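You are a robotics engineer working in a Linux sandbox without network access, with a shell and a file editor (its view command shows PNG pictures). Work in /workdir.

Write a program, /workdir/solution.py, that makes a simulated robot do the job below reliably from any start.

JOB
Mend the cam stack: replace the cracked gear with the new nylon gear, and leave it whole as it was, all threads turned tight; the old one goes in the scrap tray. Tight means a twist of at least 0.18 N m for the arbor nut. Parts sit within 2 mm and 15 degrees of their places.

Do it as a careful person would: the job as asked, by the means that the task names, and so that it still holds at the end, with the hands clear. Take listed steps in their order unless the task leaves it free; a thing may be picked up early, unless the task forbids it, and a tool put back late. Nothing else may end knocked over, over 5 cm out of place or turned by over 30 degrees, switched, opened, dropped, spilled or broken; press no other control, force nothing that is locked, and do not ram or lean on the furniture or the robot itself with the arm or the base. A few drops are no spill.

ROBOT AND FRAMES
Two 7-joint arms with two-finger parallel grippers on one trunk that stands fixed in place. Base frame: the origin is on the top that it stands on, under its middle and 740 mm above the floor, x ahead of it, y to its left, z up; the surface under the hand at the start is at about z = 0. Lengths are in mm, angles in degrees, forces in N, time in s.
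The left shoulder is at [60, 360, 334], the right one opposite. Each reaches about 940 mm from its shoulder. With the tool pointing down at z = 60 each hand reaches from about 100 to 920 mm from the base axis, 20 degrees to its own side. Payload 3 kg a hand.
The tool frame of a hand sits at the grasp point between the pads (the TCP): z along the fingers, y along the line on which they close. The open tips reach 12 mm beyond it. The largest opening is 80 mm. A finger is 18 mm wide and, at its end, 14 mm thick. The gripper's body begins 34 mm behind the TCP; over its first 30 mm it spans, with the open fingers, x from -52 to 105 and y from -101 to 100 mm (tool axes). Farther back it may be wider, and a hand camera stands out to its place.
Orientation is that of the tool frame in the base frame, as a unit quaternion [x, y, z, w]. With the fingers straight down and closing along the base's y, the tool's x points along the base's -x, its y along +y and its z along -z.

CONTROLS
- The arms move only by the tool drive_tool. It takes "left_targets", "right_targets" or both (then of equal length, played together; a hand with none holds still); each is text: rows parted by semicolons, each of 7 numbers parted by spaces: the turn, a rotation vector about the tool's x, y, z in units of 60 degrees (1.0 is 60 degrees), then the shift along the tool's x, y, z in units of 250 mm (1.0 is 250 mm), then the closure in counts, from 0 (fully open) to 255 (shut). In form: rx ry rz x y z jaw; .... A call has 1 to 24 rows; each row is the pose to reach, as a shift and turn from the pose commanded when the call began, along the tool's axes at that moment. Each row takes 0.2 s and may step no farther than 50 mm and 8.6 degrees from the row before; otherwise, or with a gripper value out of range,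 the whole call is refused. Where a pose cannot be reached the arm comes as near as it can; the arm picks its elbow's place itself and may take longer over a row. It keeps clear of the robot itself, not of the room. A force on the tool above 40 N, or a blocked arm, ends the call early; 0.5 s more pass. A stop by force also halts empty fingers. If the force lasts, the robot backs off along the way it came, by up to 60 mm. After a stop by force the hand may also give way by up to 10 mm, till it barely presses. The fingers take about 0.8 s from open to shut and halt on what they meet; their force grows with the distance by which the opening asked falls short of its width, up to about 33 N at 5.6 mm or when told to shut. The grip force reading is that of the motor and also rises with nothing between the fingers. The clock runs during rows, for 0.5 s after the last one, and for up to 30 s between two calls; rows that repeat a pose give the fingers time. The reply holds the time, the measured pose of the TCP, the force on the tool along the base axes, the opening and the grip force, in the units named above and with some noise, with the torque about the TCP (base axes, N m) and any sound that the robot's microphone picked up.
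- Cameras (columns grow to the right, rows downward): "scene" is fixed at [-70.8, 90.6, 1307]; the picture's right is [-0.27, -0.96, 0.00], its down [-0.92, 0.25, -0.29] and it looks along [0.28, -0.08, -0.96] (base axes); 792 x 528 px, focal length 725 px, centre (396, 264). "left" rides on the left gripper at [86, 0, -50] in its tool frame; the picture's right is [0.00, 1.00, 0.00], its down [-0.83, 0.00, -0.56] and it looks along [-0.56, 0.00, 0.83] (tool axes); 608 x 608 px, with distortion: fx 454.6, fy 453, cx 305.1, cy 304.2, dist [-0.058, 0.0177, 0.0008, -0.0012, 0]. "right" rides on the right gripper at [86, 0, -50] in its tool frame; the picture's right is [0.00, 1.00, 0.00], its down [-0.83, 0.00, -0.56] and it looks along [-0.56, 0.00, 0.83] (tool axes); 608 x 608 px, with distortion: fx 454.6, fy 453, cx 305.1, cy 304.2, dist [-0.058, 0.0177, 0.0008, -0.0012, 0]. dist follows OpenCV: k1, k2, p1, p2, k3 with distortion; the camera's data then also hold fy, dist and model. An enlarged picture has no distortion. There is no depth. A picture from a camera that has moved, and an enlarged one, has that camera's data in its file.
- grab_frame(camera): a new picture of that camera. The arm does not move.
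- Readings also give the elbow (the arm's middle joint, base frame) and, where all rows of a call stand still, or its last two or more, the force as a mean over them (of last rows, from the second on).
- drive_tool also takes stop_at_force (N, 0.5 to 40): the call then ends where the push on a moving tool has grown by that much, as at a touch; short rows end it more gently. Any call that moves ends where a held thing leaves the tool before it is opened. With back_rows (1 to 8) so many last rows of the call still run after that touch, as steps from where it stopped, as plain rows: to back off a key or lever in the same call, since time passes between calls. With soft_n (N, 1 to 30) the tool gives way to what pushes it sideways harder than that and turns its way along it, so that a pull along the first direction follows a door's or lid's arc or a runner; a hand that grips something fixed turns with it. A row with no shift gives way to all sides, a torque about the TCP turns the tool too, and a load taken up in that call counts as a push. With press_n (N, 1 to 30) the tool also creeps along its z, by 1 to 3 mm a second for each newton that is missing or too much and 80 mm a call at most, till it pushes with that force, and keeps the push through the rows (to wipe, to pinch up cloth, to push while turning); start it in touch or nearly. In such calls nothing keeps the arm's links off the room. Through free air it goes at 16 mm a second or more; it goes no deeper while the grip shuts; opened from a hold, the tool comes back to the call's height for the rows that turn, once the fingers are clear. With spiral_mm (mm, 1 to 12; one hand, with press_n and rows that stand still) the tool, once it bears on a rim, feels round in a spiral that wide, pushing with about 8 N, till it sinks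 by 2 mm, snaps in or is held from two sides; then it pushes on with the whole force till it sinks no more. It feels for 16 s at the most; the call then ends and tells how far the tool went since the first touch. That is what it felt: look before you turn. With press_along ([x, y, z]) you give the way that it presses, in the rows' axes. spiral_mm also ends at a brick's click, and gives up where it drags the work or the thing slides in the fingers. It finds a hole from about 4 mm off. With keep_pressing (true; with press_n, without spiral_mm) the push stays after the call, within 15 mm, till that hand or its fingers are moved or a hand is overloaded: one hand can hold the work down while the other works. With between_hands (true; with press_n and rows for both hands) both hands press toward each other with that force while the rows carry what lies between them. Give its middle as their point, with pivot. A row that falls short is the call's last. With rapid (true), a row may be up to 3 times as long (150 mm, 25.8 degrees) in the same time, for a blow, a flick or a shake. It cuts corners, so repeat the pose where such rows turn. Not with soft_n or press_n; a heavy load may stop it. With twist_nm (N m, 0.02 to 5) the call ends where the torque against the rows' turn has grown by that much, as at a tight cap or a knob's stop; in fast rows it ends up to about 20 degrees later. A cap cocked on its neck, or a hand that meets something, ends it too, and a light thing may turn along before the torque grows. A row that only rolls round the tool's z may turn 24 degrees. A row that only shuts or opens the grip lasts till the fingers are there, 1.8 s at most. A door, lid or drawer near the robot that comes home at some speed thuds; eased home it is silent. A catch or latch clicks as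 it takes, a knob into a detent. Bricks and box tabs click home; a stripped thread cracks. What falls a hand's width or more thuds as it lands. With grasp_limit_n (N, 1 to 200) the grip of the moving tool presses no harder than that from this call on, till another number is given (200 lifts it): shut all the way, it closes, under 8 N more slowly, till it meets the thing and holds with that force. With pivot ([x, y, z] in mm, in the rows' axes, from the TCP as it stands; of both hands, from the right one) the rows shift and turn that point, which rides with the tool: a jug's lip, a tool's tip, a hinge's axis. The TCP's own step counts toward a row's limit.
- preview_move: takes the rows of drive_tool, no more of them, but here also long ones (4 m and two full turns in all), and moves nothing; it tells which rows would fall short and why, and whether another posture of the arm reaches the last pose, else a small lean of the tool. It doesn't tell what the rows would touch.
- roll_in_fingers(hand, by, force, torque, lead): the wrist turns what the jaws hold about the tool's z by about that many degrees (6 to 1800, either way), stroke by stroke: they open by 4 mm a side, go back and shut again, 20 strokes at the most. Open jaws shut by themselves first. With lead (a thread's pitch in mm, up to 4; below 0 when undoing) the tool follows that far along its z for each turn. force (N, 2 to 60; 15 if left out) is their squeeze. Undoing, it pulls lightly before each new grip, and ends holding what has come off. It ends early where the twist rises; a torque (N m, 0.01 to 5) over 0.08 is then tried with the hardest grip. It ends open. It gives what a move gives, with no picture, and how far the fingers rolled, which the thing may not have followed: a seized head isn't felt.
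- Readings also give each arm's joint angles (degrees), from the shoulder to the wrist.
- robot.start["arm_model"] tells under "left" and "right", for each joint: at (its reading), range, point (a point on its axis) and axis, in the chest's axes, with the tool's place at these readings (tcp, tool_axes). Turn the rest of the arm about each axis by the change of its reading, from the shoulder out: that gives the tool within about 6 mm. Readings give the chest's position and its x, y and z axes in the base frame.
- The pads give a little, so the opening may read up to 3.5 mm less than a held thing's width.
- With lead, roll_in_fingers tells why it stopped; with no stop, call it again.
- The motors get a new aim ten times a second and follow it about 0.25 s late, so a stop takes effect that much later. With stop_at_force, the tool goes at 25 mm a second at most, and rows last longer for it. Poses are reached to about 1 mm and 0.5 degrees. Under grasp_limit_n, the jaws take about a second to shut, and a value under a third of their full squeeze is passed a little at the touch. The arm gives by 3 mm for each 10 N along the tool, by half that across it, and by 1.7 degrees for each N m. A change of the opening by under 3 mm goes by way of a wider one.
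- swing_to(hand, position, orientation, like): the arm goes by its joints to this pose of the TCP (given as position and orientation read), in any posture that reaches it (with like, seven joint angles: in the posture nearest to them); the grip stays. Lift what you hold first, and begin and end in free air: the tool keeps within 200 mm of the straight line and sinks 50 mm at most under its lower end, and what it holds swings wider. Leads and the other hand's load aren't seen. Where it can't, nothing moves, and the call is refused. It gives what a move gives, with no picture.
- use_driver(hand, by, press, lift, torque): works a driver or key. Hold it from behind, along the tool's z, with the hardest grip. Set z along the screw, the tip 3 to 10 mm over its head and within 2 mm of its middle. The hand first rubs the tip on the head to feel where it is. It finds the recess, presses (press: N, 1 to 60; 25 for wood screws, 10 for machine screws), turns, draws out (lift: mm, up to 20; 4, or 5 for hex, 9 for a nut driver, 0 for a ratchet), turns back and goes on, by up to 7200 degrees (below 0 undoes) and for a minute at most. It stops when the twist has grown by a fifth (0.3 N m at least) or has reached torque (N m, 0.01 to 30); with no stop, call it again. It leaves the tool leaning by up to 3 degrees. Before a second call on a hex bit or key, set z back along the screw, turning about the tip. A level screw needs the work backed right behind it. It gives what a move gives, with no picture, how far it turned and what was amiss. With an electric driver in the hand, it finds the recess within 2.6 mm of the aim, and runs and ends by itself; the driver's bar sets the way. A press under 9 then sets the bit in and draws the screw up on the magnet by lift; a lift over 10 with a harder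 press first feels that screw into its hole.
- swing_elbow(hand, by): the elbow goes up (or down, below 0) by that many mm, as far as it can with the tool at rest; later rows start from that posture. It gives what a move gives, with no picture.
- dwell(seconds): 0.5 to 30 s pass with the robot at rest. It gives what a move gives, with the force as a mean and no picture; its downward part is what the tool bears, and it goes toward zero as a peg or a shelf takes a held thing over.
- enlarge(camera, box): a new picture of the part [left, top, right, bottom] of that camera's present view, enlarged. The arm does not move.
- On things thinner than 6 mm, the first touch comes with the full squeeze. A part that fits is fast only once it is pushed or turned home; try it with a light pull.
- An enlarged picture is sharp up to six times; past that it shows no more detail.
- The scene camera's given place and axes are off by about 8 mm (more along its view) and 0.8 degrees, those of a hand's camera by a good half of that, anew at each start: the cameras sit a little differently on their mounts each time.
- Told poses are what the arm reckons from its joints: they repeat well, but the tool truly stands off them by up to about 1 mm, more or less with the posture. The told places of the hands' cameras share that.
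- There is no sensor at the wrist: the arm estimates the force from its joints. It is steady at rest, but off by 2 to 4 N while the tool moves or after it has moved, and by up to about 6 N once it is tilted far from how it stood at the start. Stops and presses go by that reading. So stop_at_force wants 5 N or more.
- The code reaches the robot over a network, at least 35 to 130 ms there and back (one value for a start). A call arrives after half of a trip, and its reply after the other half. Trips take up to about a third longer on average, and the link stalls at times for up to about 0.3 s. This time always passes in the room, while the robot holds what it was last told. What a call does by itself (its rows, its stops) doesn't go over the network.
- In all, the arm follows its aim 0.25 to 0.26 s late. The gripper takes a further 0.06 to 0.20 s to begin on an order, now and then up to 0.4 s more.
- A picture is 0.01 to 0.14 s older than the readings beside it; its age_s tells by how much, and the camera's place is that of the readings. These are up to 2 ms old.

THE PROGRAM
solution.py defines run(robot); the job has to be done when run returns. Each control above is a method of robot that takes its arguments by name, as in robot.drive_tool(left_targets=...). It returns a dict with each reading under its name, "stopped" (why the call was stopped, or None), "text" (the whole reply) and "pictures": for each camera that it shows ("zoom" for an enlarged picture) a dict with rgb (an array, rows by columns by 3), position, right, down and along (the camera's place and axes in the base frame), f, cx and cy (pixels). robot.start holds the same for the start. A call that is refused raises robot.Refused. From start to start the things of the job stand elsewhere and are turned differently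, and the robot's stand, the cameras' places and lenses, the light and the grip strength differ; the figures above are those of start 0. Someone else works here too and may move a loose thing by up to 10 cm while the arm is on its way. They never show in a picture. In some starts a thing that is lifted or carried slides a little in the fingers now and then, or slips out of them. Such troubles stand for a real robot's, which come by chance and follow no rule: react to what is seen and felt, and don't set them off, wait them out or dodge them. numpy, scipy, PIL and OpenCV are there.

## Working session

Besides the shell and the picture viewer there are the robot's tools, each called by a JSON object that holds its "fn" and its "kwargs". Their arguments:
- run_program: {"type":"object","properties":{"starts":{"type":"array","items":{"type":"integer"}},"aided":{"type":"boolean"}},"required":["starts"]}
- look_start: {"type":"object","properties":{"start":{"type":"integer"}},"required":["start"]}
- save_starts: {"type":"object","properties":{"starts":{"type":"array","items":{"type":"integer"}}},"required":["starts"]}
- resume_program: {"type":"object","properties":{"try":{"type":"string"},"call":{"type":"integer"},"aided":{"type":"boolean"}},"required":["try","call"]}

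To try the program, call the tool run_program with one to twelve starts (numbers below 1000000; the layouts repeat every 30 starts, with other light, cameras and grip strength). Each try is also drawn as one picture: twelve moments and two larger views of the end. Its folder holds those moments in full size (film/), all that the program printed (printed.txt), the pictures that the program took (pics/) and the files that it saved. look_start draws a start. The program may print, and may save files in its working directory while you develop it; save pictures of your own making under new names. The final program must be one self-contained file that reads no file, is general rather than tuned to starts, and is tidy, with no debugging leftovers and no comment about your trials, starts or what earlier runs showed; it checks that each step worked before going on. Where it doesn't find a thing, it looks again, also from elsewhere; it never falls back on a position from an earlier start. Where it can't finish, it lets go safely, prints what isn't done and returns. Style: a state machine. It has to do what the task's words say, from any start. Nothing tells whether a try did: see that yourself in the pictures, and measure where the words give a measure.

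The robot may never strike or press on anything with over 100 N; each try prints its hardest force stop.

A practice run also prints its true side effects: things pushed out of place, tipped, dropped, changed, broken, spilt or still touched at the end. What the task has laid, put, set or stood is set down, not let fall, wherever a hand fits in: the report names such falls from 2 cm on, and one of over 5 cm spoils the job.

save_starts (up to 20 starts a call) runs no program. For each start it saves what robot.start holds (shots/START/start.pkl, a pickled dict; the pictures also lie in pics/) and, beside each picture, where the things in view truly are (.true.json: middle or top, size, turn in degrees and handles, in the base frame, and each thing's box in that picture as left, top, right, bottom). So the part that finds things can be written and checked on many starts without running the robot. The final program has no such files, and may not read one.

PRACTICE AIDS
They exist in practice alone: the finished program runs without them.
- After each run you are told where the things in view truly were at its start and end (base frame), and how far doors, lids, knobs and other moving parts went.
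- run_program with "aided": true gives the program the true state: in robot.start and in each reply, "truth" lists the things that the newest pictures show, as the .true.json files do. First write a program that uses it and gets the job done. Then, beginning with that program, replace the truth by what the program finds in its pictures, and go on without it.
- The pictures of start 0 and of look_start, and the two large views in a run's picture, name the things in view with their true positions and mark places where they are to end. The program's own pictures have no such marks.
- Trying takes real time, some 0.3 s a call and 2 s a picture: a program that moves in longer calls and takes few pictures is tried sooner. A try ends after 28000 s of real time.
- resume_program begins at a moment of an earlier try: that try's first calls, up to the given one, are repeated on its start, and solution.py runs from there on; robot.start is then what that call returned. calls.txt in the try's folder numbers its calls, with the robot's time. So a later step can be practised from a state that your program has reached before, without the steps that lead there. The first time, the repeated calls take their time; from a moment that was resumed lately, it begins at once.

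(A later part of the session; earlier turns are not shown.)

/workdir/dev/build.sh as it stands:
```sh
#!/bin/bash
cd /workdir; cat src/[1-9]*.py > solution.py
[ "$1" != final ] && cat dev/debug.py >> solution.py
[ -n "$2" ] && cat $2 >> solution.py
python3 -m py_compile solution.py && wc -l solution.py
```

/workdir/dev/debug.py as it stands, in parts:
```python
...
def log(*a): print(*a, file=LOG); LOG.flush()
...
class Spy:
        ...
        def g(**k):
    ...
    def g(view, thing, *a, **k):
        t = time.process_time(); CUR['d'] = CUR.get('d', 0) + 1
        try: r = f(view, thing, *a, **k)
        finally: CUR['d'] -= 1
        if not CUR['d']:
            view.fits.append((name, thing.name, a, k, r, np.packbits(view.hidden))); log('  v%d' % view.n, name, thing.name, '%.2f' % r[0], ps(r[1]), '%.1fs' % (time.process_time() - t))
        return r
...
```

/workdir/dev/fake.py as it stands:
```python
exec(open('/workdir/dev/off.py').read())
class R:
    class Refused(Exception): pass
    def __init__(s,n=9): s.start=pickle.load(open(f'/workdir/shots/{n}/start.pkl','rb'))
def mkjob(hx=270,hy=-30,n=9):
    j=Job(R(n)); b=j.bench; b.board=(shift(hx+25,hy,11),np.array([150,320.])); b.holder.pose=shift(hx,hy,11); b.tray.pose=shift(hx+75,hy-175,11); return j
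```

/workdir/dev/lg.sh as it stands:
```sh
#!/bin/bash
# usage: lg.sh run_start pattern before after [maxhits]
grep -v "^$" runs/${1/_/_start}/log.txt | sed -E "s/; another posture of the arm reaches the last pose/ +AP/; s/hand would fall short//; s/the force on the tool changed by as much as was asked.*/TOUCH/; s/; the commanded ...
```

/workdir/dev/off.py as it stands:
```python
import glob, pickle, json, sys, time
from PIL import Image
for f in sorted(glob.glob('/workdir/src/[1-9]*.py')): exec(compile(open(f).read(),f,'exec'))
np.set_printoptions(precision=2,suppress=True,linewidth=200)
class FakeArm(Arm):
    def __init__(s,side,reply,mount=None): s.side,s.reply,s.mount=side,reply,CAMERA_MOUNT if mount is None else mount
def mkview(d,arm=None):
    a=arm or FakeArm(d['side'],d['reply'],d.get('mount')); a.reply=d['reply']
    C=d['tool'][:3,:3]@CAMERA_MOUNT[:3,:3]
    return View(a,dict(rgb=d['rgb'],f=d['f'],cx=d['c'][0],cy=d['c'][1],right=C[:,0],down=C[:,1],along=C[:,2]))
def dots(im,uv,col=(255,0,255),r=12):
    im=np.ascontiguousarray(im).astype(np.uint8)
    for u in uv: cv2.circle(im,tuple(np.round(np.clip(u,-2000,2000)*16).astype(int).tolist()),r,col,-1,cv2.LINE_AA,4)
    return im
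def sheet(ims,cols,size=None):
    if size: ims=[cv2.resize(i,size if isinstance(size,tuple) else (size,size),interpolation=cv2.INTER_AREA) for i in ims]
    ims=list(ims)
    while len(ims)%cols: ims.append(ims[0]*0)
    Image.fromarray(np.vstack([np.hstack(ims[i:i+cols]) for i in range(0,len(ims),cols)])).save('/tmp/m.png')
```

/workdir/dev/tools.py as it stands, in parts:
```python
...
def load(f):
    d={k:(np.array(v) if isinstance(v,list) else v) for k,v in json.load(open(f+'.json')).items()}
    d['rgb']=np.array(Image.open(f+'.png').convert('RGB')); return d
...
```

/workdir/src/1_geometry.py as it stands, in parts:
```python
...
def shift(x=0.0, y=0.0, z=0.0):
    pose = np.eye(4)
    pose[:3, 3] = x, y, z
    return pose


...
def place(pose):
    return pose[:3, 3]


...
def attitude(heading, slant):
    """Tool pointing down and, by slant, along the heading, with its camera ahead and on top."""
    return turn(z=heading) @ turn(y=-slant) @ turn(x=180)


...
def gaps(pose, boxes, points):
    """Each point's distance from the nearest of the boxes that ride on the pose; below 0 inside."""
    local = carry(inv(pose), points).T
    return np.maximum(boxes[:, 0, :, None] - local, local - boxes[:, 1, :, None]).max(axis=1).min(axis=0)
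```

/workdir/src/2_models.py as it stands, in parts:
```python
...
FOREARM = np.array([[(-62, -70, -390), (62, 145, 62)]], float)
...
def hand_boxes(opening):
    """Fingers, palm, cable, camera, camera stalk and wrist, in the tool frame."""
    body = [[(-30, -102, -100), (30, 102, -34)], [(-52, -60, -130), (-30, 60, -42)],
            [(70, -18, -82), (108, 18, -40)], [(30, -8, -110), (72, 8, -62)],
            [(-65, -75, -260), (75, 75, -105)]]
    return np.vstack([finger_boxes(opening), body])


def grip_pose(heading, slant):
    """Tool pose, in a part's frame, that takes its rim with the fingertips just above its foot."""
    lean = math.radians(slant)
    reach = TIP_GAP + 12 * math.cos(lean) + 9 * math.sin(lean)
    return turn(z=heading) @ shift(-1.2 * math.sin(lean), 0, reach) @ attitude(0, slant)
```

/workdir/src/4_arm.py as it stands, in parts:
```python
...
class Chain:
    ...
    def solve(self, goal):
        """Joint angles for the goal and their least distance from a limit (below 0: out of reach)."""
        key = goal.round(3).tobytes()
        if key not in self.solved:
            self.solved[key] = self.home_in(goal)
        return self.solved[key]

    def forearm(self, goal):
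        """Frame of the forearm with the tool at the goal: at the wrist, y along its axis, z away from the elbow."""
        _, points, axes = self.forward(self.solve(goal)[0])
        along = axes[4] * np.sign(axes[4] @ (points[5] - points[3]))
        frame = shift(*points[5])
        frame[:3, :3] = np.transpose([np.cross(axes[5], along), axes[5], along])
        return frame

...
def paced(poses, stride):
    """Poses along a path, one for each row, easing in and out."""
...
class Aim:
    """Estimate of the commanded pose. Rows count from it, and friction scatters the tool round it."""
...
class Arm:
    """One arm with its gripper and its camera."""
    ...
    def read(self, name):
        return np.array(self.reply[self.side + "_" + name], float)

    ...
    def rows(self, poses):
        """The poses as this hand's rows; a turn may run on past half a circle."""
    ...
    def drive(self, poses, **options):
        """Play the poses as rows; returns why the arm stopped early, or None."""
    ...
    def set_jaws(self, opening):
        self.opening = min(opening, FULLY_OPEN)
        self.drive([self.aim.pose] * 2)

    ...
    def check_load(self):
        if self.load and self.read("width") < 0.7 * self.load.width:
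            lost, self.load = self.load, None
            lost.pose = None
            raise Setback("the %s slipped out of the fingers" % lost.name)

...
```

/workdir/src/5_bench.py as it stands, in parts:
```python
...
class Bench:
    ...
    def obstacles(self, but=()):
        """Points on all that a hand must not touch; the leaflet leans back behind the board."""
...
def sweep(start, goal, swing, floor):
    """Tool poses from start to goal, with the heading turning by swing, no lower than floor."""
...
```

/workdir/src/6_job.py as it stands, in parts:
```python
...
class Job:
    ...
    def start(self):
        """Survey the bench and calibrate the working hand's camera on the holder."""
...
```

```bash
cd /workdir && grep -c leant runs/022_start0/log.txt; awk '/== turn_over/{n++} n==2' runs/022_start0/log.txt | head -36 | sed -E "s/,//g; s/^ +//; s/ Tz [-0-9.]+//" | cut -c1-150
```

```text
0
== turn_over nylon gear t 173.3
swing l t174.8 {'by': 200} [189.3 -151.7 59.4] h-20.0 s0.3 F [0.5 0.8 -1.1] w 51.1 q [58 26 16 130 -17 25 -112]  
drive l t179.8  [439.5 169.4 371.0] h90.0 s0.3 F [0.2 0.0 -0.2] w 51.1 q [25 -23 1 137 0 66 -64]  
drive l t180.8  [439.4 169.1 370.9] h89.8 s0.1 F [0.8 0.1 -0.2] w 51.1 q [25 -23 1 137 0 66 -64]  
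swing l t181.6  [439.7 170.2 369.7] h89.8 s0.1 F [1.1 0.9 -0.8] w 51.1 q [25 -23 1 137 0 66 -64]  
swing r t182.4 {'by': 200} [399.2 -399.8 500.4] h-110.1 s0.1 F [0.8 0.9 2.1] w 79.9 q [13 -40 -13 130 -8 90 -67]  ['right hand out of reach approached
drive r t185.6  [440.1 -169.3 370.1] h-90.1 s0.3 F [1.2 -1.7 1.1] w 79.9 q [27 -23 0 137 0 66 -63]  
swing r t186.4  [440.1 -169.4 370.1] h-90.1 s0.3 F [1.4 -1.8 1.3] w 79.9 q [27 -23 0 137 0 66 -63]  
drive l t191.6  [425.6 146.3 316.6] h-139.4 s28.6 F [0.0 1.2 -0.2] w 51.1 q [10 -19 9 143 36 64 38]  
drive l t194.4  [420.5 139.7 300.6] h-89.6 s90.2 F [-0.4 0.9 -2.8] w 51.1 q [12 -8 -10 156 92 88 -13]  
drive r t199.6  [425.6 -140.1 316.5] h127.7 s23.0 F [3.0 -1.7 2.4] w 67.1 q [6 -12 16 132 21 76 68]  
drive r t203.1  [420.1 -130.6 299.3] h89.8 s90.0 F [3.6 1.1 3.9] w 67.1 q [0 -7 4 156 94 88 76]  
drive l t205.3  [419.5 9.4 299.8] h-89.6 s90.1 F [0.7 0.9 -1.9] w 51.1 q [23 -3 2 150 111 77 -15]  
drive r t207.1  [420.3 -27.1 300.2] h90.6 s90.5 F [1.2 2.2 2.5] w 67.1 q [9 -3 13 151 109 80 76]  
drive r t210.5 {'stop': 12} [419.8 0.4 299.4] h90.6 s90.5 F [3.2 1.2 1.9] w 67.1 q [11 -2 15 149 112 77 75]  
drive r t211.8  [419.4 0.5 300.1] h90.2 s90.3 F [1.7 1.5 1.8] w 51.0 q [11 -2 15 149 113 77 75]  
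drive l t213.2  [420.2 9.7 299.7] h-90.0 s90.1 F [-0.6 0.1 -1.6] w 67.1 q [23 -2 2 150 111 77 -15]  
drive l t215.1  [420.1 140.3 300.1] h-90.0 s90.1 F [0.5 0.5 -1.8] w 67.1 q [12 -7 -9 156 92 88 -13]  
drive l t220.1  [433.4 158.7 344.2] h155.0 s0.3 F [0.5 0.7 -0.4] w 67.1 q [18 -22 10 140 4 62 0]  
drive l t222.9  [440.3 169.9 369.9] h89.8 s0.2 F [-0.6 -0.3 0.3] w 67.1 q [27 -23 -1 137 0 66 -63]  
swing l t223.7  [440.3 169.9 369.9] h89.8 s0.2 F [-0.6 -0.1 0.5] w 67.1 q [27 -23 -1 137 0 66 -63]  
drive r t225.8  [419.4 -129.4 298.9] h90.4 s90.3 F [2.4 2.2 1.8] w 51.0 q [0 -7 4 156 94 88 76]  
drive r t230.8  [429.0 -147.6 330.5] h170.6 s0.1 F [1.5 -0.9 0.5] w 51.0 q [13 -22 16 141 7 60 34]  
drive r t234.4  [440.1 -169.6 369.9] h-90.2 s0.1 F [0.2 -1.6 0.5] w 51.0 q [27 -23 0 137 0 66 -63]  
swing r t235.2  [440.1 -169.7 369.9] h-90.2 s0.1 F [0.3 -1.8 0.4] w 51.0 q [27 -23 0 137 0 66 -63]  
v19 fit_part nylon gear 0.56 (440.1 -170.2 356.9 y130.4 t0.5) 0.6s
grip True [ 0.51 -0.35 12.95] h139.4 s0.5 roll -0.5
== park nylon gear t 235.2
drive l t246.2  [440.3 169.8 369.9] h89.8 s0.2 F [0.4 0.3 -0.7] w 67.1 q [27 -23 -1 137 0 66 -63]  
swing l t247.0  [440.3 169.8 369.9] h89.8 s0.2 F [0.4 0.1 -0.6] w 67.1 q [27 -23 -1 137 0 66 -63]  
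drive l t250.1  [398.3 400.3 500.0] h110.1 s0.1 F [0.9 -0.7 -0.8] w 67.1 q [13 -40 -14 130 -9 90 -67]  
drive r t255.1  [396.6 283.0 82.4] h156.3 s0.7 F [0.7 -2.1 0.3] w 51.0 q [57 50 7 81 -7 50 90]  
drive r t256.3  [395.7 289.3 78.2] h154.8 s0.6 F [-0.7 -1.1 0.8] w 51.0 q [57 51 7 79 -7 51 91]  
drive r t257.9  [398.4 291.8 45.4] h154.3 s0.6 F [-0.4 -1.0 0.2] w 51.0 q [58 55 6 76 -7 49 92]  
drive r t259.6 {'stop': 7} [397.7 290.5 27.8] h154.3 s0.6 F [1.7 -0.6 4.0] w 51.0 q [58 57 6 76 -7 48 92]  
drive r t261.5 {'stop': 7} [397.3 290.7 25.3] h154.3 s0.6 F [1.4 -0.9 4.2] w 51.0 q [58 58 6 76 -7 48 92] stopped in row 5 (right hand): the force on 
```

```bash
cd /workdir && cat > dev/x_drop.py <<'E'

_follow = Arm.follow
DROP = {}
def follow(s, *legs):
    if not DROP:
        DROP['rng'] = rng = np.random.default_rng(int(s.robot.start['pictures']['scene']['rgb'].sum()) + SEED); DROP['n'] = 0
        DROP['at'] = set(rng.choice(np.arange(1, 15), 3, replace=False).tolist())
    if s.load and len(legs) == 3:
        DROP['n'] += 1
        poses = [p for leg in legs for p in paced(leg, 30)]
        if DROP['n'] in DROP['at'] and len(poses) > 5:
            k = int(DROP['rng'].integers(1, len(poses) - 1))
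            if k > 12: s.drive(poses[:k - 6]); poses = poses[k - 6:]; k = 6
            a = s.rows(poses[:k + 2]); s.opening = s.load.width + 5; b = s.rows(poses[:k + 2]); key = list(a)[0]
            s.reply = s.robot.drive_tool(**{key: '; '.join(a[key].split('; ')[:k] + b[key].split('; ')[k:])}); s.aim = Aim(s.pose)
            print('TEST DROP', s.load.name, place(s.pose).round()); log('!! TEST DROP', s.load.name, place(s.pose).round())
            s.set_jaws(0); s.check_load()
    return _follow(s, *legs)
Arm.follow = follow
SEED = 0
E
dev/build.sh debug dev/x_drop.py
```

```text
1778 solution.py
```

{"fn": "run_program", "kwargs": {"starts": [30,33,34,35,38,39,42,43], "aided": true}}

```text
start 30: the program ran to its end; ended at 843 s after 443 calls; force stops 0; side effects: none; picture: runs/023_start30/film.png
truly, at the start (base frame, mm): nylon gear middle [370.0, 26.0, 20.0], turned 106.0 degrees; pattern cam middle [270.0, 20.0, 56.0], turned -90.0 degrees; pattern cam middle [270.0, 20.0, 67.0], turned -90.0 degrees; pattern cam middle [270.0, 20.0, 78.0], turned -90.0 degrees; pattern cam middle [270.0, 20.0, 89.0], turned -90.0 degrees; arbor nut middle [270.0, 20.0, 102.0], turned -90.0 degrees; cracked gear middle [270.0, 20.0, 42.0], turned -90.0 degrees; cams scrap top [345.0, -155.0, 15.0], turned -90.0 degrees; cam stack leaflet middle [565.0, 20.0, 133.0], turned -90.0 degrees
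truly, at the end (base frame, mm): nylon gear middle [269.0, 20.0, 42.0], turned -90.0 degrees; pattern cam middle [270.0, 20.0, 57.0], turned -90.0 degrees; pattern cam middle [270.0, 20.0, 68.0], turned -90.0 degrees; pattern cam middle [495.0, 548.0, 23.0], turned 135.0 degrees; pattern cam middle [300.0, 115.0, 17.0], turned 86.0 degrees; arbor nut middle [355.0, 97.0, 19.0], turned -148.0 degrees; cracked gear middle [345.0, -155.0, 24.0], turned -90.0 degrees; cams scrap top [345.0, -155.0, 15.0], turned -90.0 degrees
TEST DROP arbor nut [359. 100. 144.]
Setback: the arbor nut slipped out of the fingers
TEST DROP green cam [258.  41. 158.]
Setback: the green cam slipped out of the fingers
TEST DROP green cam [283.  52. 153.]
Setback: the green cam slipped out of the fingers
Cannot go on: the green cam is nowhere to be seen
Not done: the green cam is not in its place on the arbor; the black cam is not in its place on the arbor; the arbor nut is not tight on the mended stack.
cpu 125

start 33: the program ran to its end; ended at 713 s after 339 calls; force stops 0; side effects: none; picture: runs/023_start33/film.png
truly, at the start (base frame, mm): nylon gear middle [171.0, -96.0, 20.0], turned 120.0 degrees; pattern cam middle [270.0, 20.0, 67.0], turned -90.0 degrees; pattern cam middle [270.0, 20.0, 89.0], turned -90.0 degrees; arbor nut middle [270.0, 20.0, 102.0], turned -90.0 degrees; cracked gear middle [270.0, 20.0, 42.0], turned -90.0 degrees; cams scrap top [345.0, -155.0, 15.0], turned -90.0 degrees; cam stack leaflet middle [565.0, 20.0, 133.0], turned -90.0 degrees; scrap tray middle [345.0, -155.0, 20.0], turned -90.0 degrees
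truly, at the end (base frame, mm): nylon gear middle [269.0, 20.0, 42.0], turned -90.0 degrees; pattern cam middle [270.0, 20.0, 57.0], turned -90.0 degrees; pattern cam middle [433.0, -161.0, 17.0], turned -1.0 degrees; pattern cam middle [189.0, 190.0, 17.0], turned 45.0 degrees; pattern cam middle [371.0, 111.0, 17.0], turned -165.0 degrees; arbor nut middle [397.0, 293.0, 19.0], turned 168.0 degrees; cracked gear middle [345.0, -155.0, 24.0], turned -90.0 degrees; cams scrap top [345.0, -155.0, 15.0], turned -90.0 degrees
TEST DROP blue cam [285.  50. 152.]
Setback: the blue cam slipped out of the fingers
TEST DROP blue cam [ 434. -161.  348.]
Setback: the blue cam slipped out of the fingers
Cannot go on: no hand gets at the blue cam
Not done: the blue cam is not in its place on the arbor; the green cam is not in its place on the arbor; the black cam is not in its place on the arbor; the arbor nut is not tight on the mended stack.
cpu 60

start 34: the program ran to its end; ended at 629 s after 303 calls; force stops 0; side effects: cams gear old was dropped, not set down; picture: runs/023_start34/film.png
truly, at the start (base frame, mm): nylon gear middle [170.0, -106.0, 20.0], turned -145.0 degrees; pattern cam middle [270.0, 120.0, 56.0], turned -90.0 degrees; pattern cam middle [270.0, 120.0, 67.0], turned -90.0 degrees; pattern cam middle [270.0, 120.0, 78.0], turned -90.0 degrees; pattern cam middle [270.0, 120.0, 89.0], turned -90.0 degrees; arbor nut middle [270.0, 120.0, 102.0], turned -90.0 degrees; cracked gear middle [270.0, 120.0, 42.0], turned -90.0 degrees; cams scrap top [345.0, -55.0, 15.0], turned -90.0 degrees; cam stack leaflet middle [565.0, 120.0, 133.0], turned -90.0 degrees; scrap tray middle [345.0, -55.0, 20.0], turned -90.0 degrees
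truly, at the end (base frame, mm): nylon gear middle [170.0, -106.0, 20.0], turned -145.0 degrees; pattern cam middle [345.0, 410.0, 17.0], turned 40.0 degrees; pattern cam middle [240.0, -51.0, 17.0], turned -150.0 degrees; pattern cam middle [345.0, -155.0, 17.0], turned 30.0 degrees; pattern cam middle [296.0, 288.0, 18.0], turned 163.0 degrees; arbor nut middle [346.0, 209.0, 19.0], turned 29.0 degrees; cracked gear middle [309.0, 224.0, 20.0], turned 141.0 degrees; cams scrap top [258.0, 324.0, 22.0], turned 95.0 degrees
Setback: the black cam slipped out of the fingers
TEST DROP cracked gear [322.  -1. 151.]
Setback: the cracked gear slipped out of the fingers
Setback: the cracked gear is not where it was
Setback: the fingers met something beside the cracked gear
Setback: the fingers met something beside the cracked gear
Setback: the fingers met something beside the cracked gear
Setback: the scrap tray is not where it was
TEST DROP cracked gear [250. 230. 330.]
Setback: the cracked gear slipped out of the fingers
Cannot go on: no hand gets at the cracked gear
Not done: the nylon gear is not in its place on the arbor; the red cam is not in its place on the arbor; the blue cam is not in its place on the arbor; the green cam is not in its place on the arbor; the black cam is not in its place on the arbor; the arbor nut is not tight on the mended stack; the cracked gear is not in the scrap tray.
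cpu 64

start 35: the program ran to its end; ended at 879 s after 454 calls; force stops 0; side effects: none; picture: runs/023_start35/film.png
truly, at the start (base frame, mm): nylon gear middle [129.0, -76.0, 16.0], turned -124.0 degrees; pattern cam middle [270.0, 120.0, 56.0], turned -90.0 degrees; pattern cam middle [270.0, 120.0, 67.0], turned -90.0 degrees; pattern cam middle [270.0, 120.0, 78.0], turned -90.0 degrees; pattern cam middle [270.0, 120.0, 89.0], turned -90.0 degrees; arbor nut middle [270.0, 120.0, 102.0], turned -90.0 degrees; cracked gear middle [270.0, 120.0, 42.0], turned -90.0 degrees; cams scrap top [267.0, -70.0, 15.0], turned 136.0 degrees; cam stack leaflet middle [564.0, 200.0, 133.0], turned -89.0 degrees; scrap tray middle [267.0, -70.0, 20.0], turned 136.0 degrees
truly, at the end (base frame, mm): nylon gear middle [269.0, 120.0, 42.0], turned -90.0 degrees; pattern cam middle [270.0, 120.0, 57.0], turned -90.0 degrees; pattern cam middle [271.0, 116.0, 105.0], turned -111.0 degrees; pattern cam middle [397.0, -159.0, 17.0], turned -135.0 degrees; pattern cam middle [418.0, 231.0, 17.0], turned -122.0 degrees; arbor nut middle [345.0, 206.0, 19.0], turned 34.0 degrees; cracked gear middle [265.0, -69.0, 24.0], turned -90.0 degrees; cams scrap top [267.0, -70.0, 15.0], turned 136.0 degrees
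TEST DROP black cam [320. 262. 158.]
Setback: the black cam slipped out of the fingers
TEST DROP blue cam [269. 119. 145.]
Setback: the blue cam slipped out of the fingers
Setback: the blue cam is not where it was
Cannot go on: no hand gets at the blue cam
Not done: the blue cam is not in its place on the arbor; the green cam is not in its place on the arbor; the black cam is not in its place on the arbor; the arbor nut is not tight on the mended stack.
cpu 159

start 38: the program ran to its end; ended at 1147 s after 515 calls; force stops 0; side effects: none; picture: runs/023_start38/film.png
truly, at the start (base frame, mm): nylon gear middle [149.0, -39.0, 20.0], turned 48.0 degrees; pattern cam middle [270.0, 120.0, 56.0], turned -90.0 degrees; pattern cam middle [270.0, 120.0, 67.0], turned -90.0 degrees; pattern cam middle [270.0, 120.0, 78.0], turned -90.0 degrees; pattern cam middle [270.0, 120.0, 89.0], turned -90.0 degrees; arbor nut middle [270.0, 120.0, 102.0], turned -90.0 degrees; cracked gear middle [270.0, 120.0, 42.0], turned -90.0 degrees; cams scrap top [277.0, -74.0, 15.0], turned -33.0 degrees; cam stack leaflet middle [570.0, 140.0, 133.0], turned -89.0 degrees; scrap tray middle [277.0, -74.0, 20.0], turned -33.0 degrees; cam arbor holder middle [270.0, 120.0, 59.0], turned -90.0 degrees; cam stack job board middle [295.0, 120.0, 6.0], turned -90.0 degrees
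truly, at the end (base frame, mm): nylon gear middle [270.0, 120.0, 42.0], turned -90.0 degrees; pattern cam middle [269.0, 120.0, 56.0], turned -91.0 degrees; pattern cam middle [269.0, 120.0, 67.0], turned -91.0 degrees; pattern cam middle [269.0, 120.0, 78.0], turned -91.0 degrees; pattern cam middle [269.0, 120.0, 89.0], turned -91.0 degrees; arbor nut middle [269.0, 120.0, 102.0], turned 110.0 degrees; cracked gear middle [274.0, -74.0, 24.0], turned -90.0 degrees; cams scrap top [277.0, -74.0, 15.0], turned -33.0 degrees
TEST DROP red cam [414.  23. 135.]
Setback: the red cam slipped out of the fingers
TEST DROP nylon gear [411. 228. 134.]
Setback: the nylon gear slipped out of the fingers
TEST DROP green cam [273. 161. 153.]
Setback: the green cam slipped out of the fingers
Done: the stack stands on the nylon gear, its nut is tight, and the cracked gear is in the tray.
cpu 79

start 39: the program ran to its end; ended at 834 s after 420 calls; force stops 0; side effects: none; picture: runs/023_start39/film.png
truly, at the start (base frame, mm): nylon gear middle [146.0, -244.0, 20.0], turned 84.0 degrees; pattern cam middle [270.0, -30.0, 56.0], turned -90.0 degrees; pattern cam middle [270.0, -30.0, 67.0], turned -90.0 degrees; pattern cam middle [270.0, -30.0, 78.0], turned -90.0 degrees; pattern cam middle [270.0, -30.0, 89.0], turned -90.0 degrees; arbor nut middle [270.0, -30.0, 102.0], turned -90.0 degrees; cracked gear middle [270.0, -30.0, 42.0], turned -90.0 degrees; cams scrap top [299.0, -208.0, 15.0], turned -125.0 degrees; cam stack leaflet middle [565.0, -30.0, 133.0], turned -90.0 degrees; scrap tray middle [299.0, -208.0, 20.0], turned -125.0 degrees; cam stack job board middle [295.0, -30.0, 6.0], turned -90.0 degrees; cam arbor holder middle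 [270.0, -30.0, 59.0], turned -90.0 degrees
truly, at the end (base frame, mm): pattern cam middle [237.0, 219.0, 17.0], turned 106.0 degrees; pattern cam middle [395.0, 239.0, 17.0], turned -83.0 degrees; pattern cam middle [187.0, 160.0, 17.0], turned 90.0 degrees; pattern cam middle [208.0, 68.0, 17.0], turned 169.0 degrees; arbor nut middle [369.0, 56.0, 19.0], turned -100.0 degrees; cracked gear middle [298.0, -205.0, 24.0], turned -150.0 degrees; cams scrap top [299.0, -208.0, 15.0], turned -125.0 degrees
TEST DROP black cam [203.  62. 157.]
Setback: the black cam slipped out of the fingers
TEST DROP red cam [241. 226. 158.]
Setback: the red cam slipped out of the fingers
Setback: the nylon gear is not where it was
TEST DROP nylon gear [268. -15. 303.]
Setback: the nylon gear slipped out of the fingers
Cannot go on: the nylon gear is nowhere to be seen
Not done: the nylon gear is not in its place on the arbor; the red cam is not in its place on the arbor; the blue cam is not in its place on the arbor; the green cam is not in its place on the arbor; the black cam is not in its place on the arbor; the arbor nut is not tight on the mended stack.
cpu 144

start 42: the program ran to its end; ended at 584 s after 282 calls; force stops 0; side effects: cams gear old was dropped, not set down; picture: runs/023_start42/film.png
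truly, at the start (base frame, mm): nylon gear middle [151.0, -103.0, 20.0], turned 91.0 degrees; pattern cam middle [270.0, 70.0, 56.0], turned -90.0 degrees; pattern cam middle [270.0, 70.0, 67.0], turned -90.0 degrees; pattern cam middle [270.0, 70.0, 89.0], turned -90.0 degrees; arbor nut middle [270.0, 70.0, 102.0], turned -90.0 degrees; cracked gear middle [270.0, 70.0, 42.0], turned -90.0 degrees; cams scrap top [345.0, -105.0, 15.0], turned -90.0 degrees; cam stack leaflet middle [565.0, 78.0, 133.0], turned -91.0 degrees; scrap tray middle [345.0, -105.0, 20.0], turned -90.0 degrees; cam stack job board middle [295.0, 70.0, 6.0], turned -90.0 degrees; cam arbor holder middle [270.0, 70.0, 59.0], turned -90.0 degrees
truly, at the end (base frame, mm): nylon gear middle [151.0, -103.0, 20.0], turned 91.0 degrees; pattern cam middle [345.0, -207.0, 17.0], turned 25.0 degrees; pattern cam middle [293.0, 339.0, 17.0], turned 82.0 degrees; pattern cam middle [267.0, 261.0, 17.0], turned 120.0 degrees; pattern cam middle [345.0, 183.0, 17.0], turned 169.0 degrees; arbor nut middle [267.0, 183.0, 19.0], turned -161.0 degrees; cracked gear middle [268.0, 70.0, 100.0], turned -63.0 degrees; cams scrap top [345.0, -105.0, 15.0], turned -90.0 degrees
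TEST DROP cracked gear [268.  70. 302.]
Setback: the cracked gear slipped out of the fingers
Cannot go on: the cracked gear is nowhere to be seen
Not done: the nylon gear is not in its place on the arbor; the red cam is not in its place on the arbor; the blue cam is not in its place on the arbor; the green cam is not in its place on the arbor; the black cam is not in its place on the arbor; the arbor nut is not tight on the mended stack; the cracked gear is not in the scrap tray.
cpu 88

start 43: the program ran to its end; ended at 1109 s after 483 calls; force stops 0; side effects: none; picture: runs/023_start43/film.png
truly, at the start (base frame, mm): nylon gear middle [220.0, -69.0, 20.0], turned -34.0 degrees; pattern cam middle [320.0, 70.0, 56.0], turned -90.0 degrees; pattern cam middle [320.0, 70.0, 67.0], turned -90.0 degrees; pattern cam middle [320.0, 70.0, 78.0], turned -90.0 degrees; pattern cam middle [320.0, 70.0, 89.0], turned -90.0 degrees; arbor nut middle [320.0, 70.0, 102.0], turned -90.0 degrees; cracked gear middle [320.0, 70.0, 42.0], turned -90.0 degrees; cams scrap top [342.0, -121.0, 15.0], turned -161.0 degrees; cam stack leaflet middle [612.0, 69.0, 133.0], turned -90.0 degrees; scrap tray middle [342.0, -121.0, 20.0], turned -161.0 degrees
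truly, at the end (base frame, mm): nylon gear middle [319.0, 70.0, 42.0], turned -90.0 degrees; pattern cam middle [319.0, 70.0, 56.0], turned -90.0 degrees; pattern cam middle [319.0, 70.0, 67.0], turned -91.0 degrees; pattern cam middle [319.0, 70.0, 78.0], turned -91.0 degrees; pattern cam middle [319.0, 70.0, 89.0], turned -91.0 degrees; arbor nut middle [319.0, 70.0, 102.0], turned -157.0 degrees; cracked gear middle [339.0, -116.0, 24.0], turned -133.0 degrees; cams scrap top [341.0, -118.0, 15.0], turned -161.0 degrees
TEST DROP cracked gear [321.  44. 140.]
Setback: the cracked gear slipped out of the fingers
TEST DROP nylon gear [260.  44. 150.]
Setback: the nylon gear slipped out of the fingers
TEST DROP nylon gear [288. 115. 146.]
Setback: the nylon gear slipped out of the fingers
Done: the stack stands on the nylon gear, its nut is tight, and the cracked gear is in the tray.
cpu 74
```

```bash
cd /workdir && f() { awk -v a="$2" -v n="${3:-1}" '$0~a{c++} c>=n' runs/023_start$1/log.txt | grep -E "fit_part|on_arbor|^==|^!!|preview|TOUCH|force on" | sed -E "s/,//g; s/^ +//; s/ Tz [-0-9.]+//; s/q \[.*//" | head -$4 | cut -c1-130; echo; }; f 33 'TEST DROP' 1 18; f 34 'TEST DROP' 1 36; f 35 'TEST DROP' 2 26; grep -c leant runs/023*/log.txt | grep -v :0
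```

```text
!! TEST DROP blue cam [285.  50. 152.]
!! mount Setback the blue cam slipped out of the fingers
== recover None t 642.6
== search None t 645.2
v46 on_arbor blue cam 0.31 rise -1.06 (1.7 0.2 49.9 y-2.8 t0.0)
v48 fit_part blue cam 0.80 (301.1 150.8 22.0 y-4.2 t179.8) 0.4s
== fetch None t 651.6
v49 fit_part blue cam 0.80 (301.9 150.2 21.9 y-4.2 t179.9) 0.4s
v50 fit_part blue cam 0.73 (301.7 150.1 56.2 y-4.2 t179.8) 0.5s
== turn_over blue cam t 664.7
!! TEST DROP blue cam [ 434. -161.  348.]
!! turn_over Setback the blue cam slipped out of the fingers
== recover None t 680.8
== search None t 683.9
v51 on_arbor blue cam 0.31 rise -0.55 (1.8 0.2 50.4 y-0.3 t0.0)
v53 fit_part blue cam 0.79 (432.0 -160.7 21.4 y-91.5 t179.7) 0.4s
== fetch None t 700.5
!! fetch Stuck no hand gets at the blue cam

!! TEST DROP cracked gear [322.  -1. 151.]
!! scrap Setback the cracked gear slipped out of the fingers
== recover None t 473.8
== search None t 476.3
v36 on_arbor cracked gear 0.00 rise -5.69 (1.2 0.1 16.3 y2.9 t0.0)
v38 fit_part cracked gear 0.84 (307.6 40.2 20.1 y0.1 t20.0) 0.4s
== fetch None t 482.9
v39 fit_part cracked gear 0.18 (300.9 25.4 38.0 y83.8 t167.7) 0.9s
!! fetch Setback the cracked gear is not where it was
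== recover None t 488.1
== search None t 493.6
v40 on_arbor cracked gear 0.00 rise -5.15 (1.3 0.1 16.8 y1.5 t0.0)
v42 fit_part cracked gear 0.77 (371.0 25.9 11.1 y0.7 t0.2) 0.9s
== fetch None t 501.4
v43 fit_part cracked gear 0.77 (372.1 25.8 11.4 y0.6 t0.2) 0.9s
drive r t510.9 {'stop': 8} [371.2 25.5 40.8] h-20.1 s0.3 F [-1.5 2.2 1.4] w 67.0 
!! fetch Setback the fingers met something beside the cracked gear
== recover None t 510.9
== fetch None t 517.8
v44 fit_part cracked gear 0.78 (372.2 25.8 11.5 y0.7 t0.1) 0.3s
drive r t525.1 {'stop': 8} [371.4 26.0 27.1] h9.8 s0.3 F [-0.8 1.6 0.2] w 67.0 
!! fetch Setback the fingers met something beside the cracked gear
== recover None t 525.1
== fetch None t 532.4
v45 fit_part cracked gear 0.82 (372.0 25.7 11.2 y0.7 t0.2) 0.3s
drive r t538.2 {'stop': 8} [372.2 25.1 41.3] h55.5 s0.2 F [-0.3 2.8 1.0] w 67.0 
!! fetch Setback the fingers met something beside the cracked gear
== recover None t 538.2
== fetch None t 545.2
v46 fit_part cracked gear 0.77 (372.5 25.7 11.2 y0.7 t0.1) 0.8s
v47 fit_part cracked gear 0.68 (372.6 27.4 43.1 y4.2 t0.9) 0.4s
== scrap cracked gear t 566.2
!! scrap Setback the scrap tray is not where it was
== recover cracked gear t 570.7
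== search cracked gear t 572.7
!! TEST DROP cracked gear [250. 230. 330.]

!! TEST DROP blue cam [269. 119. 145.]
!! mount Setback the blue cam slipped out of the fingers
== recover None t 650.7
== search None t 653.3
v56 on_arbor blue cam 0.34 rise -1.06 (-1.4 -2.0 49.9 y-15.5 t0.0)
v58 fit_part blue cam 0.19 (295.8 93.2 3.2 y57.0 t6.2) 1.3s
v59 fit_part blue cam 0.23 (250.6 -14.4 -8.4 y-86.8 t3.7) 1.2s
v60 fit_part blue cam 0.29 (302.8 157.7 28.0 y87.8 t3.2) 1.2s
v61 fit_part blue cam 0.28 (237.4 63.8 -10.4 y116.0 t38.1) 1.3s
v62 fit_part blue cam 0.27 (313.8 146.2 -0.9 y14.7 t42.2) 1.2s
v64 fit_part blue cam 0.31 (217.7 137.3 -3.8 y75.2 t9.3) 1.2s
v65 fit_part blue cam 0.26 (346.2 211.8 -10.4 y116.3 t29.2) 1.2s
v66 fit_part blue cam 0.31 (259.6 -76.5 -0.1 y18.7 t6.6) 1.2s
v67 fit_part blue cam 0.17 (259.9 82.2 51.6 y-73.9 t32.4) 1.3s
v69 fit_part blue cam 0.38 (237.4 76.2 9.9 y4.5 t47.7) 1.3s
v70 fit_part blue cam 0.39 (351.7 274.7 45.4 y-55.2 t28.4) 1.2s
v71 fit_part blue cam 0.25 (350.8 211.2 14.2 y-113.8 t126.5) 1.3s
v72 fit_part blue cam 0.14 (258.2 173.8 50.1 y-65.8 t15.2) 1.3s
v73 fit_part blue cam 0.40 (-4.2 -31.8 -6.2 y81.6 t23.7) 1.5s
v75 fit_part blue cam 0.44 (261.7 77.0 13.5 y12.4 t49.3) 1.3s
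v76 fit_part blue cam 0.35 (345.3 273.1 45.3 y59.5 t34.9) 1.2s
v77 fit_part blue cam 0.28 (341.9 197.8 -10.6 y97.5 t49.0) 1.2s
v78 fit_part blue cam 0.23 (251.4 190.7 50.8 y-92.5 t51.9) 1.3s
v79 fit_part blue cam 0.24 (303.3 156.8 9.8 y73.4 t47.0) 1.3s
v81 fit_part blue cam 0.29 (282.8 165.3 -12.2 y58.5 t39.2) 1.2s
v82 fit_part blue cam 0.24 (263.7 -29.8 28.2 y-113.5 t42.3) 1.3s
```

```bash
cd /workdir && dev/lg.sh 023_42 '== scrap' 0 6 | cut -c1-200; dev/lg.sh 023_39 'TEST DROP nylon' 8 0 | cut -c1-200; dev/lg.sh 023_33 'TEST DROP blue cam . 434' 8 0 | cut -c1-200
```

```text
== scrap cracked gear t 471.4
 drive r t474.9  [268.0 69.8 301.7] h-0.3 s40.1 F [0.6 1.9 0.7] w 56.0 q [70 -13 4 142 -51 51 -71]  ['heard: thud']
!! TEST DROP cracked gear [268.  70. 302.]
 drive r t476.4  [267.5 69.5 300.8] h-0.3 s40.1 F [-0.3 1.5 1.1] w 0.0 q [70 -13 4 142 -52 51 -71]  
!! scrap Setback the cracked gear slipped out of the fingers
== recover None t 476.4
 drive r t477.8  [267.5 69.5 300.7] h-0.3 s40.1 F [-0.2 1.4 1.1] w 8.0 q [70 -13 4 142 -52 51 -71]  
 drive r t673.4  [266.4 135.7 28.1] h-164.9 s39.9 F [0.3 -0.5 2.0] w 51.1 q [65 43 -7 103 33 70 22]  
 drive r t675.0  [266.3 135.8 63.1] h-165.0 s39.9 F [-1.5 -0.1 -1.3] w 51.1 q [66 39 -8 104 33 72 24]  
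 v48 fit_part nylon gear 0.84 (265.2 135.5 46.6 y-165.0 t0.2) 0.1s
 grip True [-1.14 -0.01 16.48] h0.0 s40.0 roll -0.5
== mount nylon gear t 675.0
 drive r t681.1  [266.8 69.7 303.0] h-99.8 s0.2 F [1.5 1.9 -0.8] w 51.1 q [72 -10 -7 135 -2 55 -15]  
 drive r t682.6  [266.9 38.2 302.8] h-68.5 s0.2 F [0.6 0.1 -1.2] w 51.1 q [76 -15 -13 140 -4 55 -46]  
 drive r t684.8  [268.4 -15.2 303.0] h-14.9 s29.4 F [1.3 0.9 -2.0] w 56.0 q [75 -24 -6 151 -39 57 -73]  ['heard: thud']
!! TEST DROP nylon gear [268. -15. 303.]
 grip True [-0.16 -0.16 -2.9 ] h-134.0 s179.8 roll 0.0
== turn_over blue cam t 664.7
 drive r t670.3  [440.2 -170.6 369.9] h-89.9 s0.2 F [0.4 0.1 0.0] w 45.6 q [45 -24 -17 137 -7 67 -57]  
 swing r t671.7  [440.1 -169.7 370.2] h-89.9 s0.3 F [0.3 -0.3 0.0] w 45.6 q [27 -23 0 137 0 66 -64]  
 swing l t672.6 {'by': 200} [400.0 399.7 498.5] h110.1 s0.3 F [-2.0 -0.6 -2.0] w 59.3 q [14 -40 -14 130 -9 89 -67]  
 drive l t675.8  [439.6 169.9 369.8] h90.0 s0.2 F [-1.5 -1.9 0.1] w 59.3 q [27 -23 -1 137 0 66 -63]  
 swing l t676.6  [439.6 169.9 369.8] h90.0 s0.2 F [-1.3 -1.5 0.4] w 59.3 q [27 -23 -1 137 0 66 -63]  
 drive r t679.2  [433.7 -160.8 348.1] h-146.6 s0.6 F [1.3 -0.7 0.0] w 50.7 q [18 -22 9 139 4 63 -8]  ['heard: thud']
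!! TEST DROP blue cam [ 434. -161.  348.]
```

```bash
cd /workdir && grep -h -o '{[^{}]*leaflet[^{}]*}' -r shots/0 shots/5 --include=*.true.json | sort -u | cut -c1-200 | head -3; python3 - <<'E'
import json,glob
for n in range(15):
    for f in glob.glob(f'/workdir/shots/{n}/**/*.true.json',recursive=True):
        d=json.load(open(f)); d=d if isinstance(d,list) else d.get('things',d)
        L=[t for t in d if 'leaflet' in t['name']]
        if L: print(n,{k:v for k,v in L[0].items() if k not in('name','box')}); break
E
cat > /tmp/t.py <<'E'
exec(open('/workdir/dev/fake.py').read())
def why(j,a,t,op,pts):
    hb=hand_boxes(op); g=[gaps(t,hb[i:i+1],pts) for i in range(len(hb))]+[gaps(a.chain.forearm(t),FOREARM,pts)]
    i=int(np.argmin([x.min() for x in g])); return 'box%d %.0f %s m%.0f'%(i,g[i].min(),pts[g[i].argmin()].round(),a.chain.solve(t)[1])
j=mkjob(270,20); b=j.bench; b.stack=b.stack[:2]; pts=b.obstacles()
for a in j.arms:
  for h in (-180,-165,-150,150,165): print(a.side,h,why(j,a,shift(432,-161,11)@grip_pose(h,0),62,pts),why(j,a,shift(432,-161,66)@grip_pose(h,0),62,pts))
j=mkjob(270,-30); b=j.bench; b.stack=[]; pts=b.obstacles(); a=j.arms[0]
s=shift(266,136,63)@attitude(-165,40); g=shift(270,-30,146)@attitude(0,40)
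print([why(j,a,t,51,pts) for t in sweep(s,g,165,165)[::3]])
j=mkjob(270,70); b=j.bench; b.stack=[]; pts=b.obstacles(); a=j.arms[0]
for h in range(-180,180,30): print(h,why(j,a,shift(345,-105,15)@grip_pose(h,40),59,pts),end='; ')
E
python3 /tmp/t.py
```

```text
{"name": "cam stack leaflet", "centre": [564.0, 199.0, 133.0], "size": [420.0, 193.0, 265.0], "yaw": -89.0, "tilt": 0, "foot_top_z": [0.0, 265.0], "box": [-6, 80, 354, 504]}
{"name": "cam stack leaflet", "centre": [564.0, 199.0, 133.0], "size": [420.0, 193.0, 265.0], "yaw": -89.0, "tilt": 0, "foot_top_z": [0.0, 265.0], "box": [358, 22, 616, 399]}
{"name": "cam stack leaflet", "centre": [564.0, 199.0, 133.0], "size": [420.0, 193.0, 265.0], "yaw": -89.0, "tilt": 0, "foot_top_z": [0.0, 265.0], "box": [409, 80, 664, 330]}
0 {'centre': [565.0, 20.0, 133.0], 'size': [420.0, 193.0, 265.0], 'yaw': -90.0, 'tilt': 0, 'foot_top_z': [0.0, 265.0]}
1 {'centre': [619.0, 5.0, 133.0], 'size': [420.0, 193.0, 265.0], 'yaw': -90.0, 'tilt': 0, 'foot_top_z': [0.0, 265.0]}
2 {'centre': [615.0, -30.0, 133.0], 'size': [420.0, 193.0, 265.0], 'yaw': -90.0, 'tilt': 0, 'foot_top_z': [0.0, 265.0]}
3 {'centre': [565.0, 20.0, 133.0], 'size': [420.0, 193.0, 265.0], 'yaw': -90.0, 'tilt': 0, 'foot_top_z': [0.0, 265.0]}
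4 {'centre': [565.0, 120.0, 133.0], 'size': [420.0, 193.0, 265.0], 'yaw': -90.0, 'tilt': 0, 'foot_top_z': [0.0, 265.0]}
5 {'centre': [564.0, 199.0, 133.0], 'size': [420.0, 193.0, 265.0], 'yaw': -89.0, 'tilt': 0, 'foot_top_z': [0.0, 265.0]}
6 {'centre': [614.0, 29.0, 133.0], 'size': [420.0, 193.0, 265.0], 'yaw': -90.0, 'tilt': 0, 'foot_top_z': [0.0, 265.0]}
7 {'centre': [617.0, 63.0, 133.0], 'size': [420.0, 193.0, 265.0], 'yaw': -90.0, 'tilt': 0, 'foot_top_z': [0.0, 265.0]}
8 {'centre': [570.0, 140.0, 133.0], 'size': [420.0, 193.0, 265.0], 'yaw': -89.0, 'tilt': 0, 'foot_top_z': [0.0, 265.0]}
9 {'centre': [565.0, -30.0, 133.0], 'size': [420.0, 193.0, 265.0], 'yaw': -90.0, 'tilt': 0, 'foot_top_z': [0.0, 265.0]}
10 {'centre': [611.0, 141.0, 133.0], 'size': [420.0, 193.0, 265.0], 'yaw': -90.0, 'tilt': 0, 'foot_top_z': [0.0, 265.0]}
11 {'centre': [615.0, 74.0, 133.0], 'size': [420.0, 193.0, 265.0], 'yaw': -88.0, 'tilt': 0, 'foot_top_z': [0.0, 265.0]}
12 {'centre': [565.0, 78.0, 133.0], 'size': [420.0, 193.0, 265.0], 'yaw': -91.0, 'tilt': 0, 'foot_top_z': [0.0, 265.0]}
13 {'centre': [612.0, 69.0, 133.0], 'size': [420.0, 193.0, 265.0], 'yaw': -90.0, 'tilt': 0, 'foot_top_z': [0.0, 265.0]}
14 {'centre': [615.0, 70.0, 133.0], 'size': [420.0, 193.0, 265.0], 'yaw': -90.0, 'tilt': 0, 'foot_top_z': [0.0, 265.0]}
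right -180 box7 4 [ 488. -220.   77.] m24 box7 22 [ 506. -240.  121.] m22
right -165 box7 -8 [ 488. -200.   77.] m24 box7 10 [ 506. -200.  121.] m22
right -150 box6 -11 [ 488. -220.   77.] m24 box7 3 [ 506. -180.  121.] m22
right 150 box6 -12 [ 488. -100.   77.] m24 box7 2 [ 506. -140.  121.] m22
right 165 box7 -6 [ 488. -120.   77.] m24 box7 9 [ 506. -120.  121.] m22
left -180 box7 4 [ 488. -220.   77.] m56 box11 15 [571. -80. 275.] m63
left -165 box7 -8 [ 488. -200.   77.] m50 box7 10 [ 506. -200.  121.] m50
left -150 box6 -11 [ 488. -220.   77.] m35 box7 3 [ 506. -180.  121.] m35
left 150 box6 -12 [ 488. -100.   77.] m56 box7 2 [ 506. -140.  121.] m63
left 165 box7 -6 [ 488. -120.   77.] m56 box7 9 [ 506. -120.  121.] m63
['box10 77 [571.  70. 275.] m68', 'box1 81 [264. -24. 107.] m61', 'box1 68 [276. -24. 107.] m50', 'box1 80 [276. -24.  83.] m38', 'box11 73 [ -1.  16. 250.] m32', 'box0 67 [264. -24.  91.] m30', 'box0 46 [264. -24. 107.] m27', 'box0 48 [264. -24. 107.] m25', 'box0 47 [264. -24. 107.] m24', 'box0 38 [264. -24. 107.] m20', 'box11 19 [ 102. -302.  410.] m14']
-180 box10 -20 [ 534. -150.  187.] m41; -150 box10 -19 [534. -50. 187.] m45; -120 box7 2 [383. -50.  29.] m45; -90 box3 2 [395. -95.  29.] m39; -60 box7 2 [307. -50.  29.] m32; -30 box7 2 [298. -53.  29.] m25; 0 box2 4 [ 329. -160.   29.] m21; 30 box7 2 [ 298. -157.   29.] m-31; 60 box7 2 [ 307. -160.   29.] m9; 90 box3 2 [ 295. -115.   29.] m22; 120 box7 2 [ 383. -160.   29.] m26; 150 box10 -20 [ 534. -150.  187.] m33; 
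```

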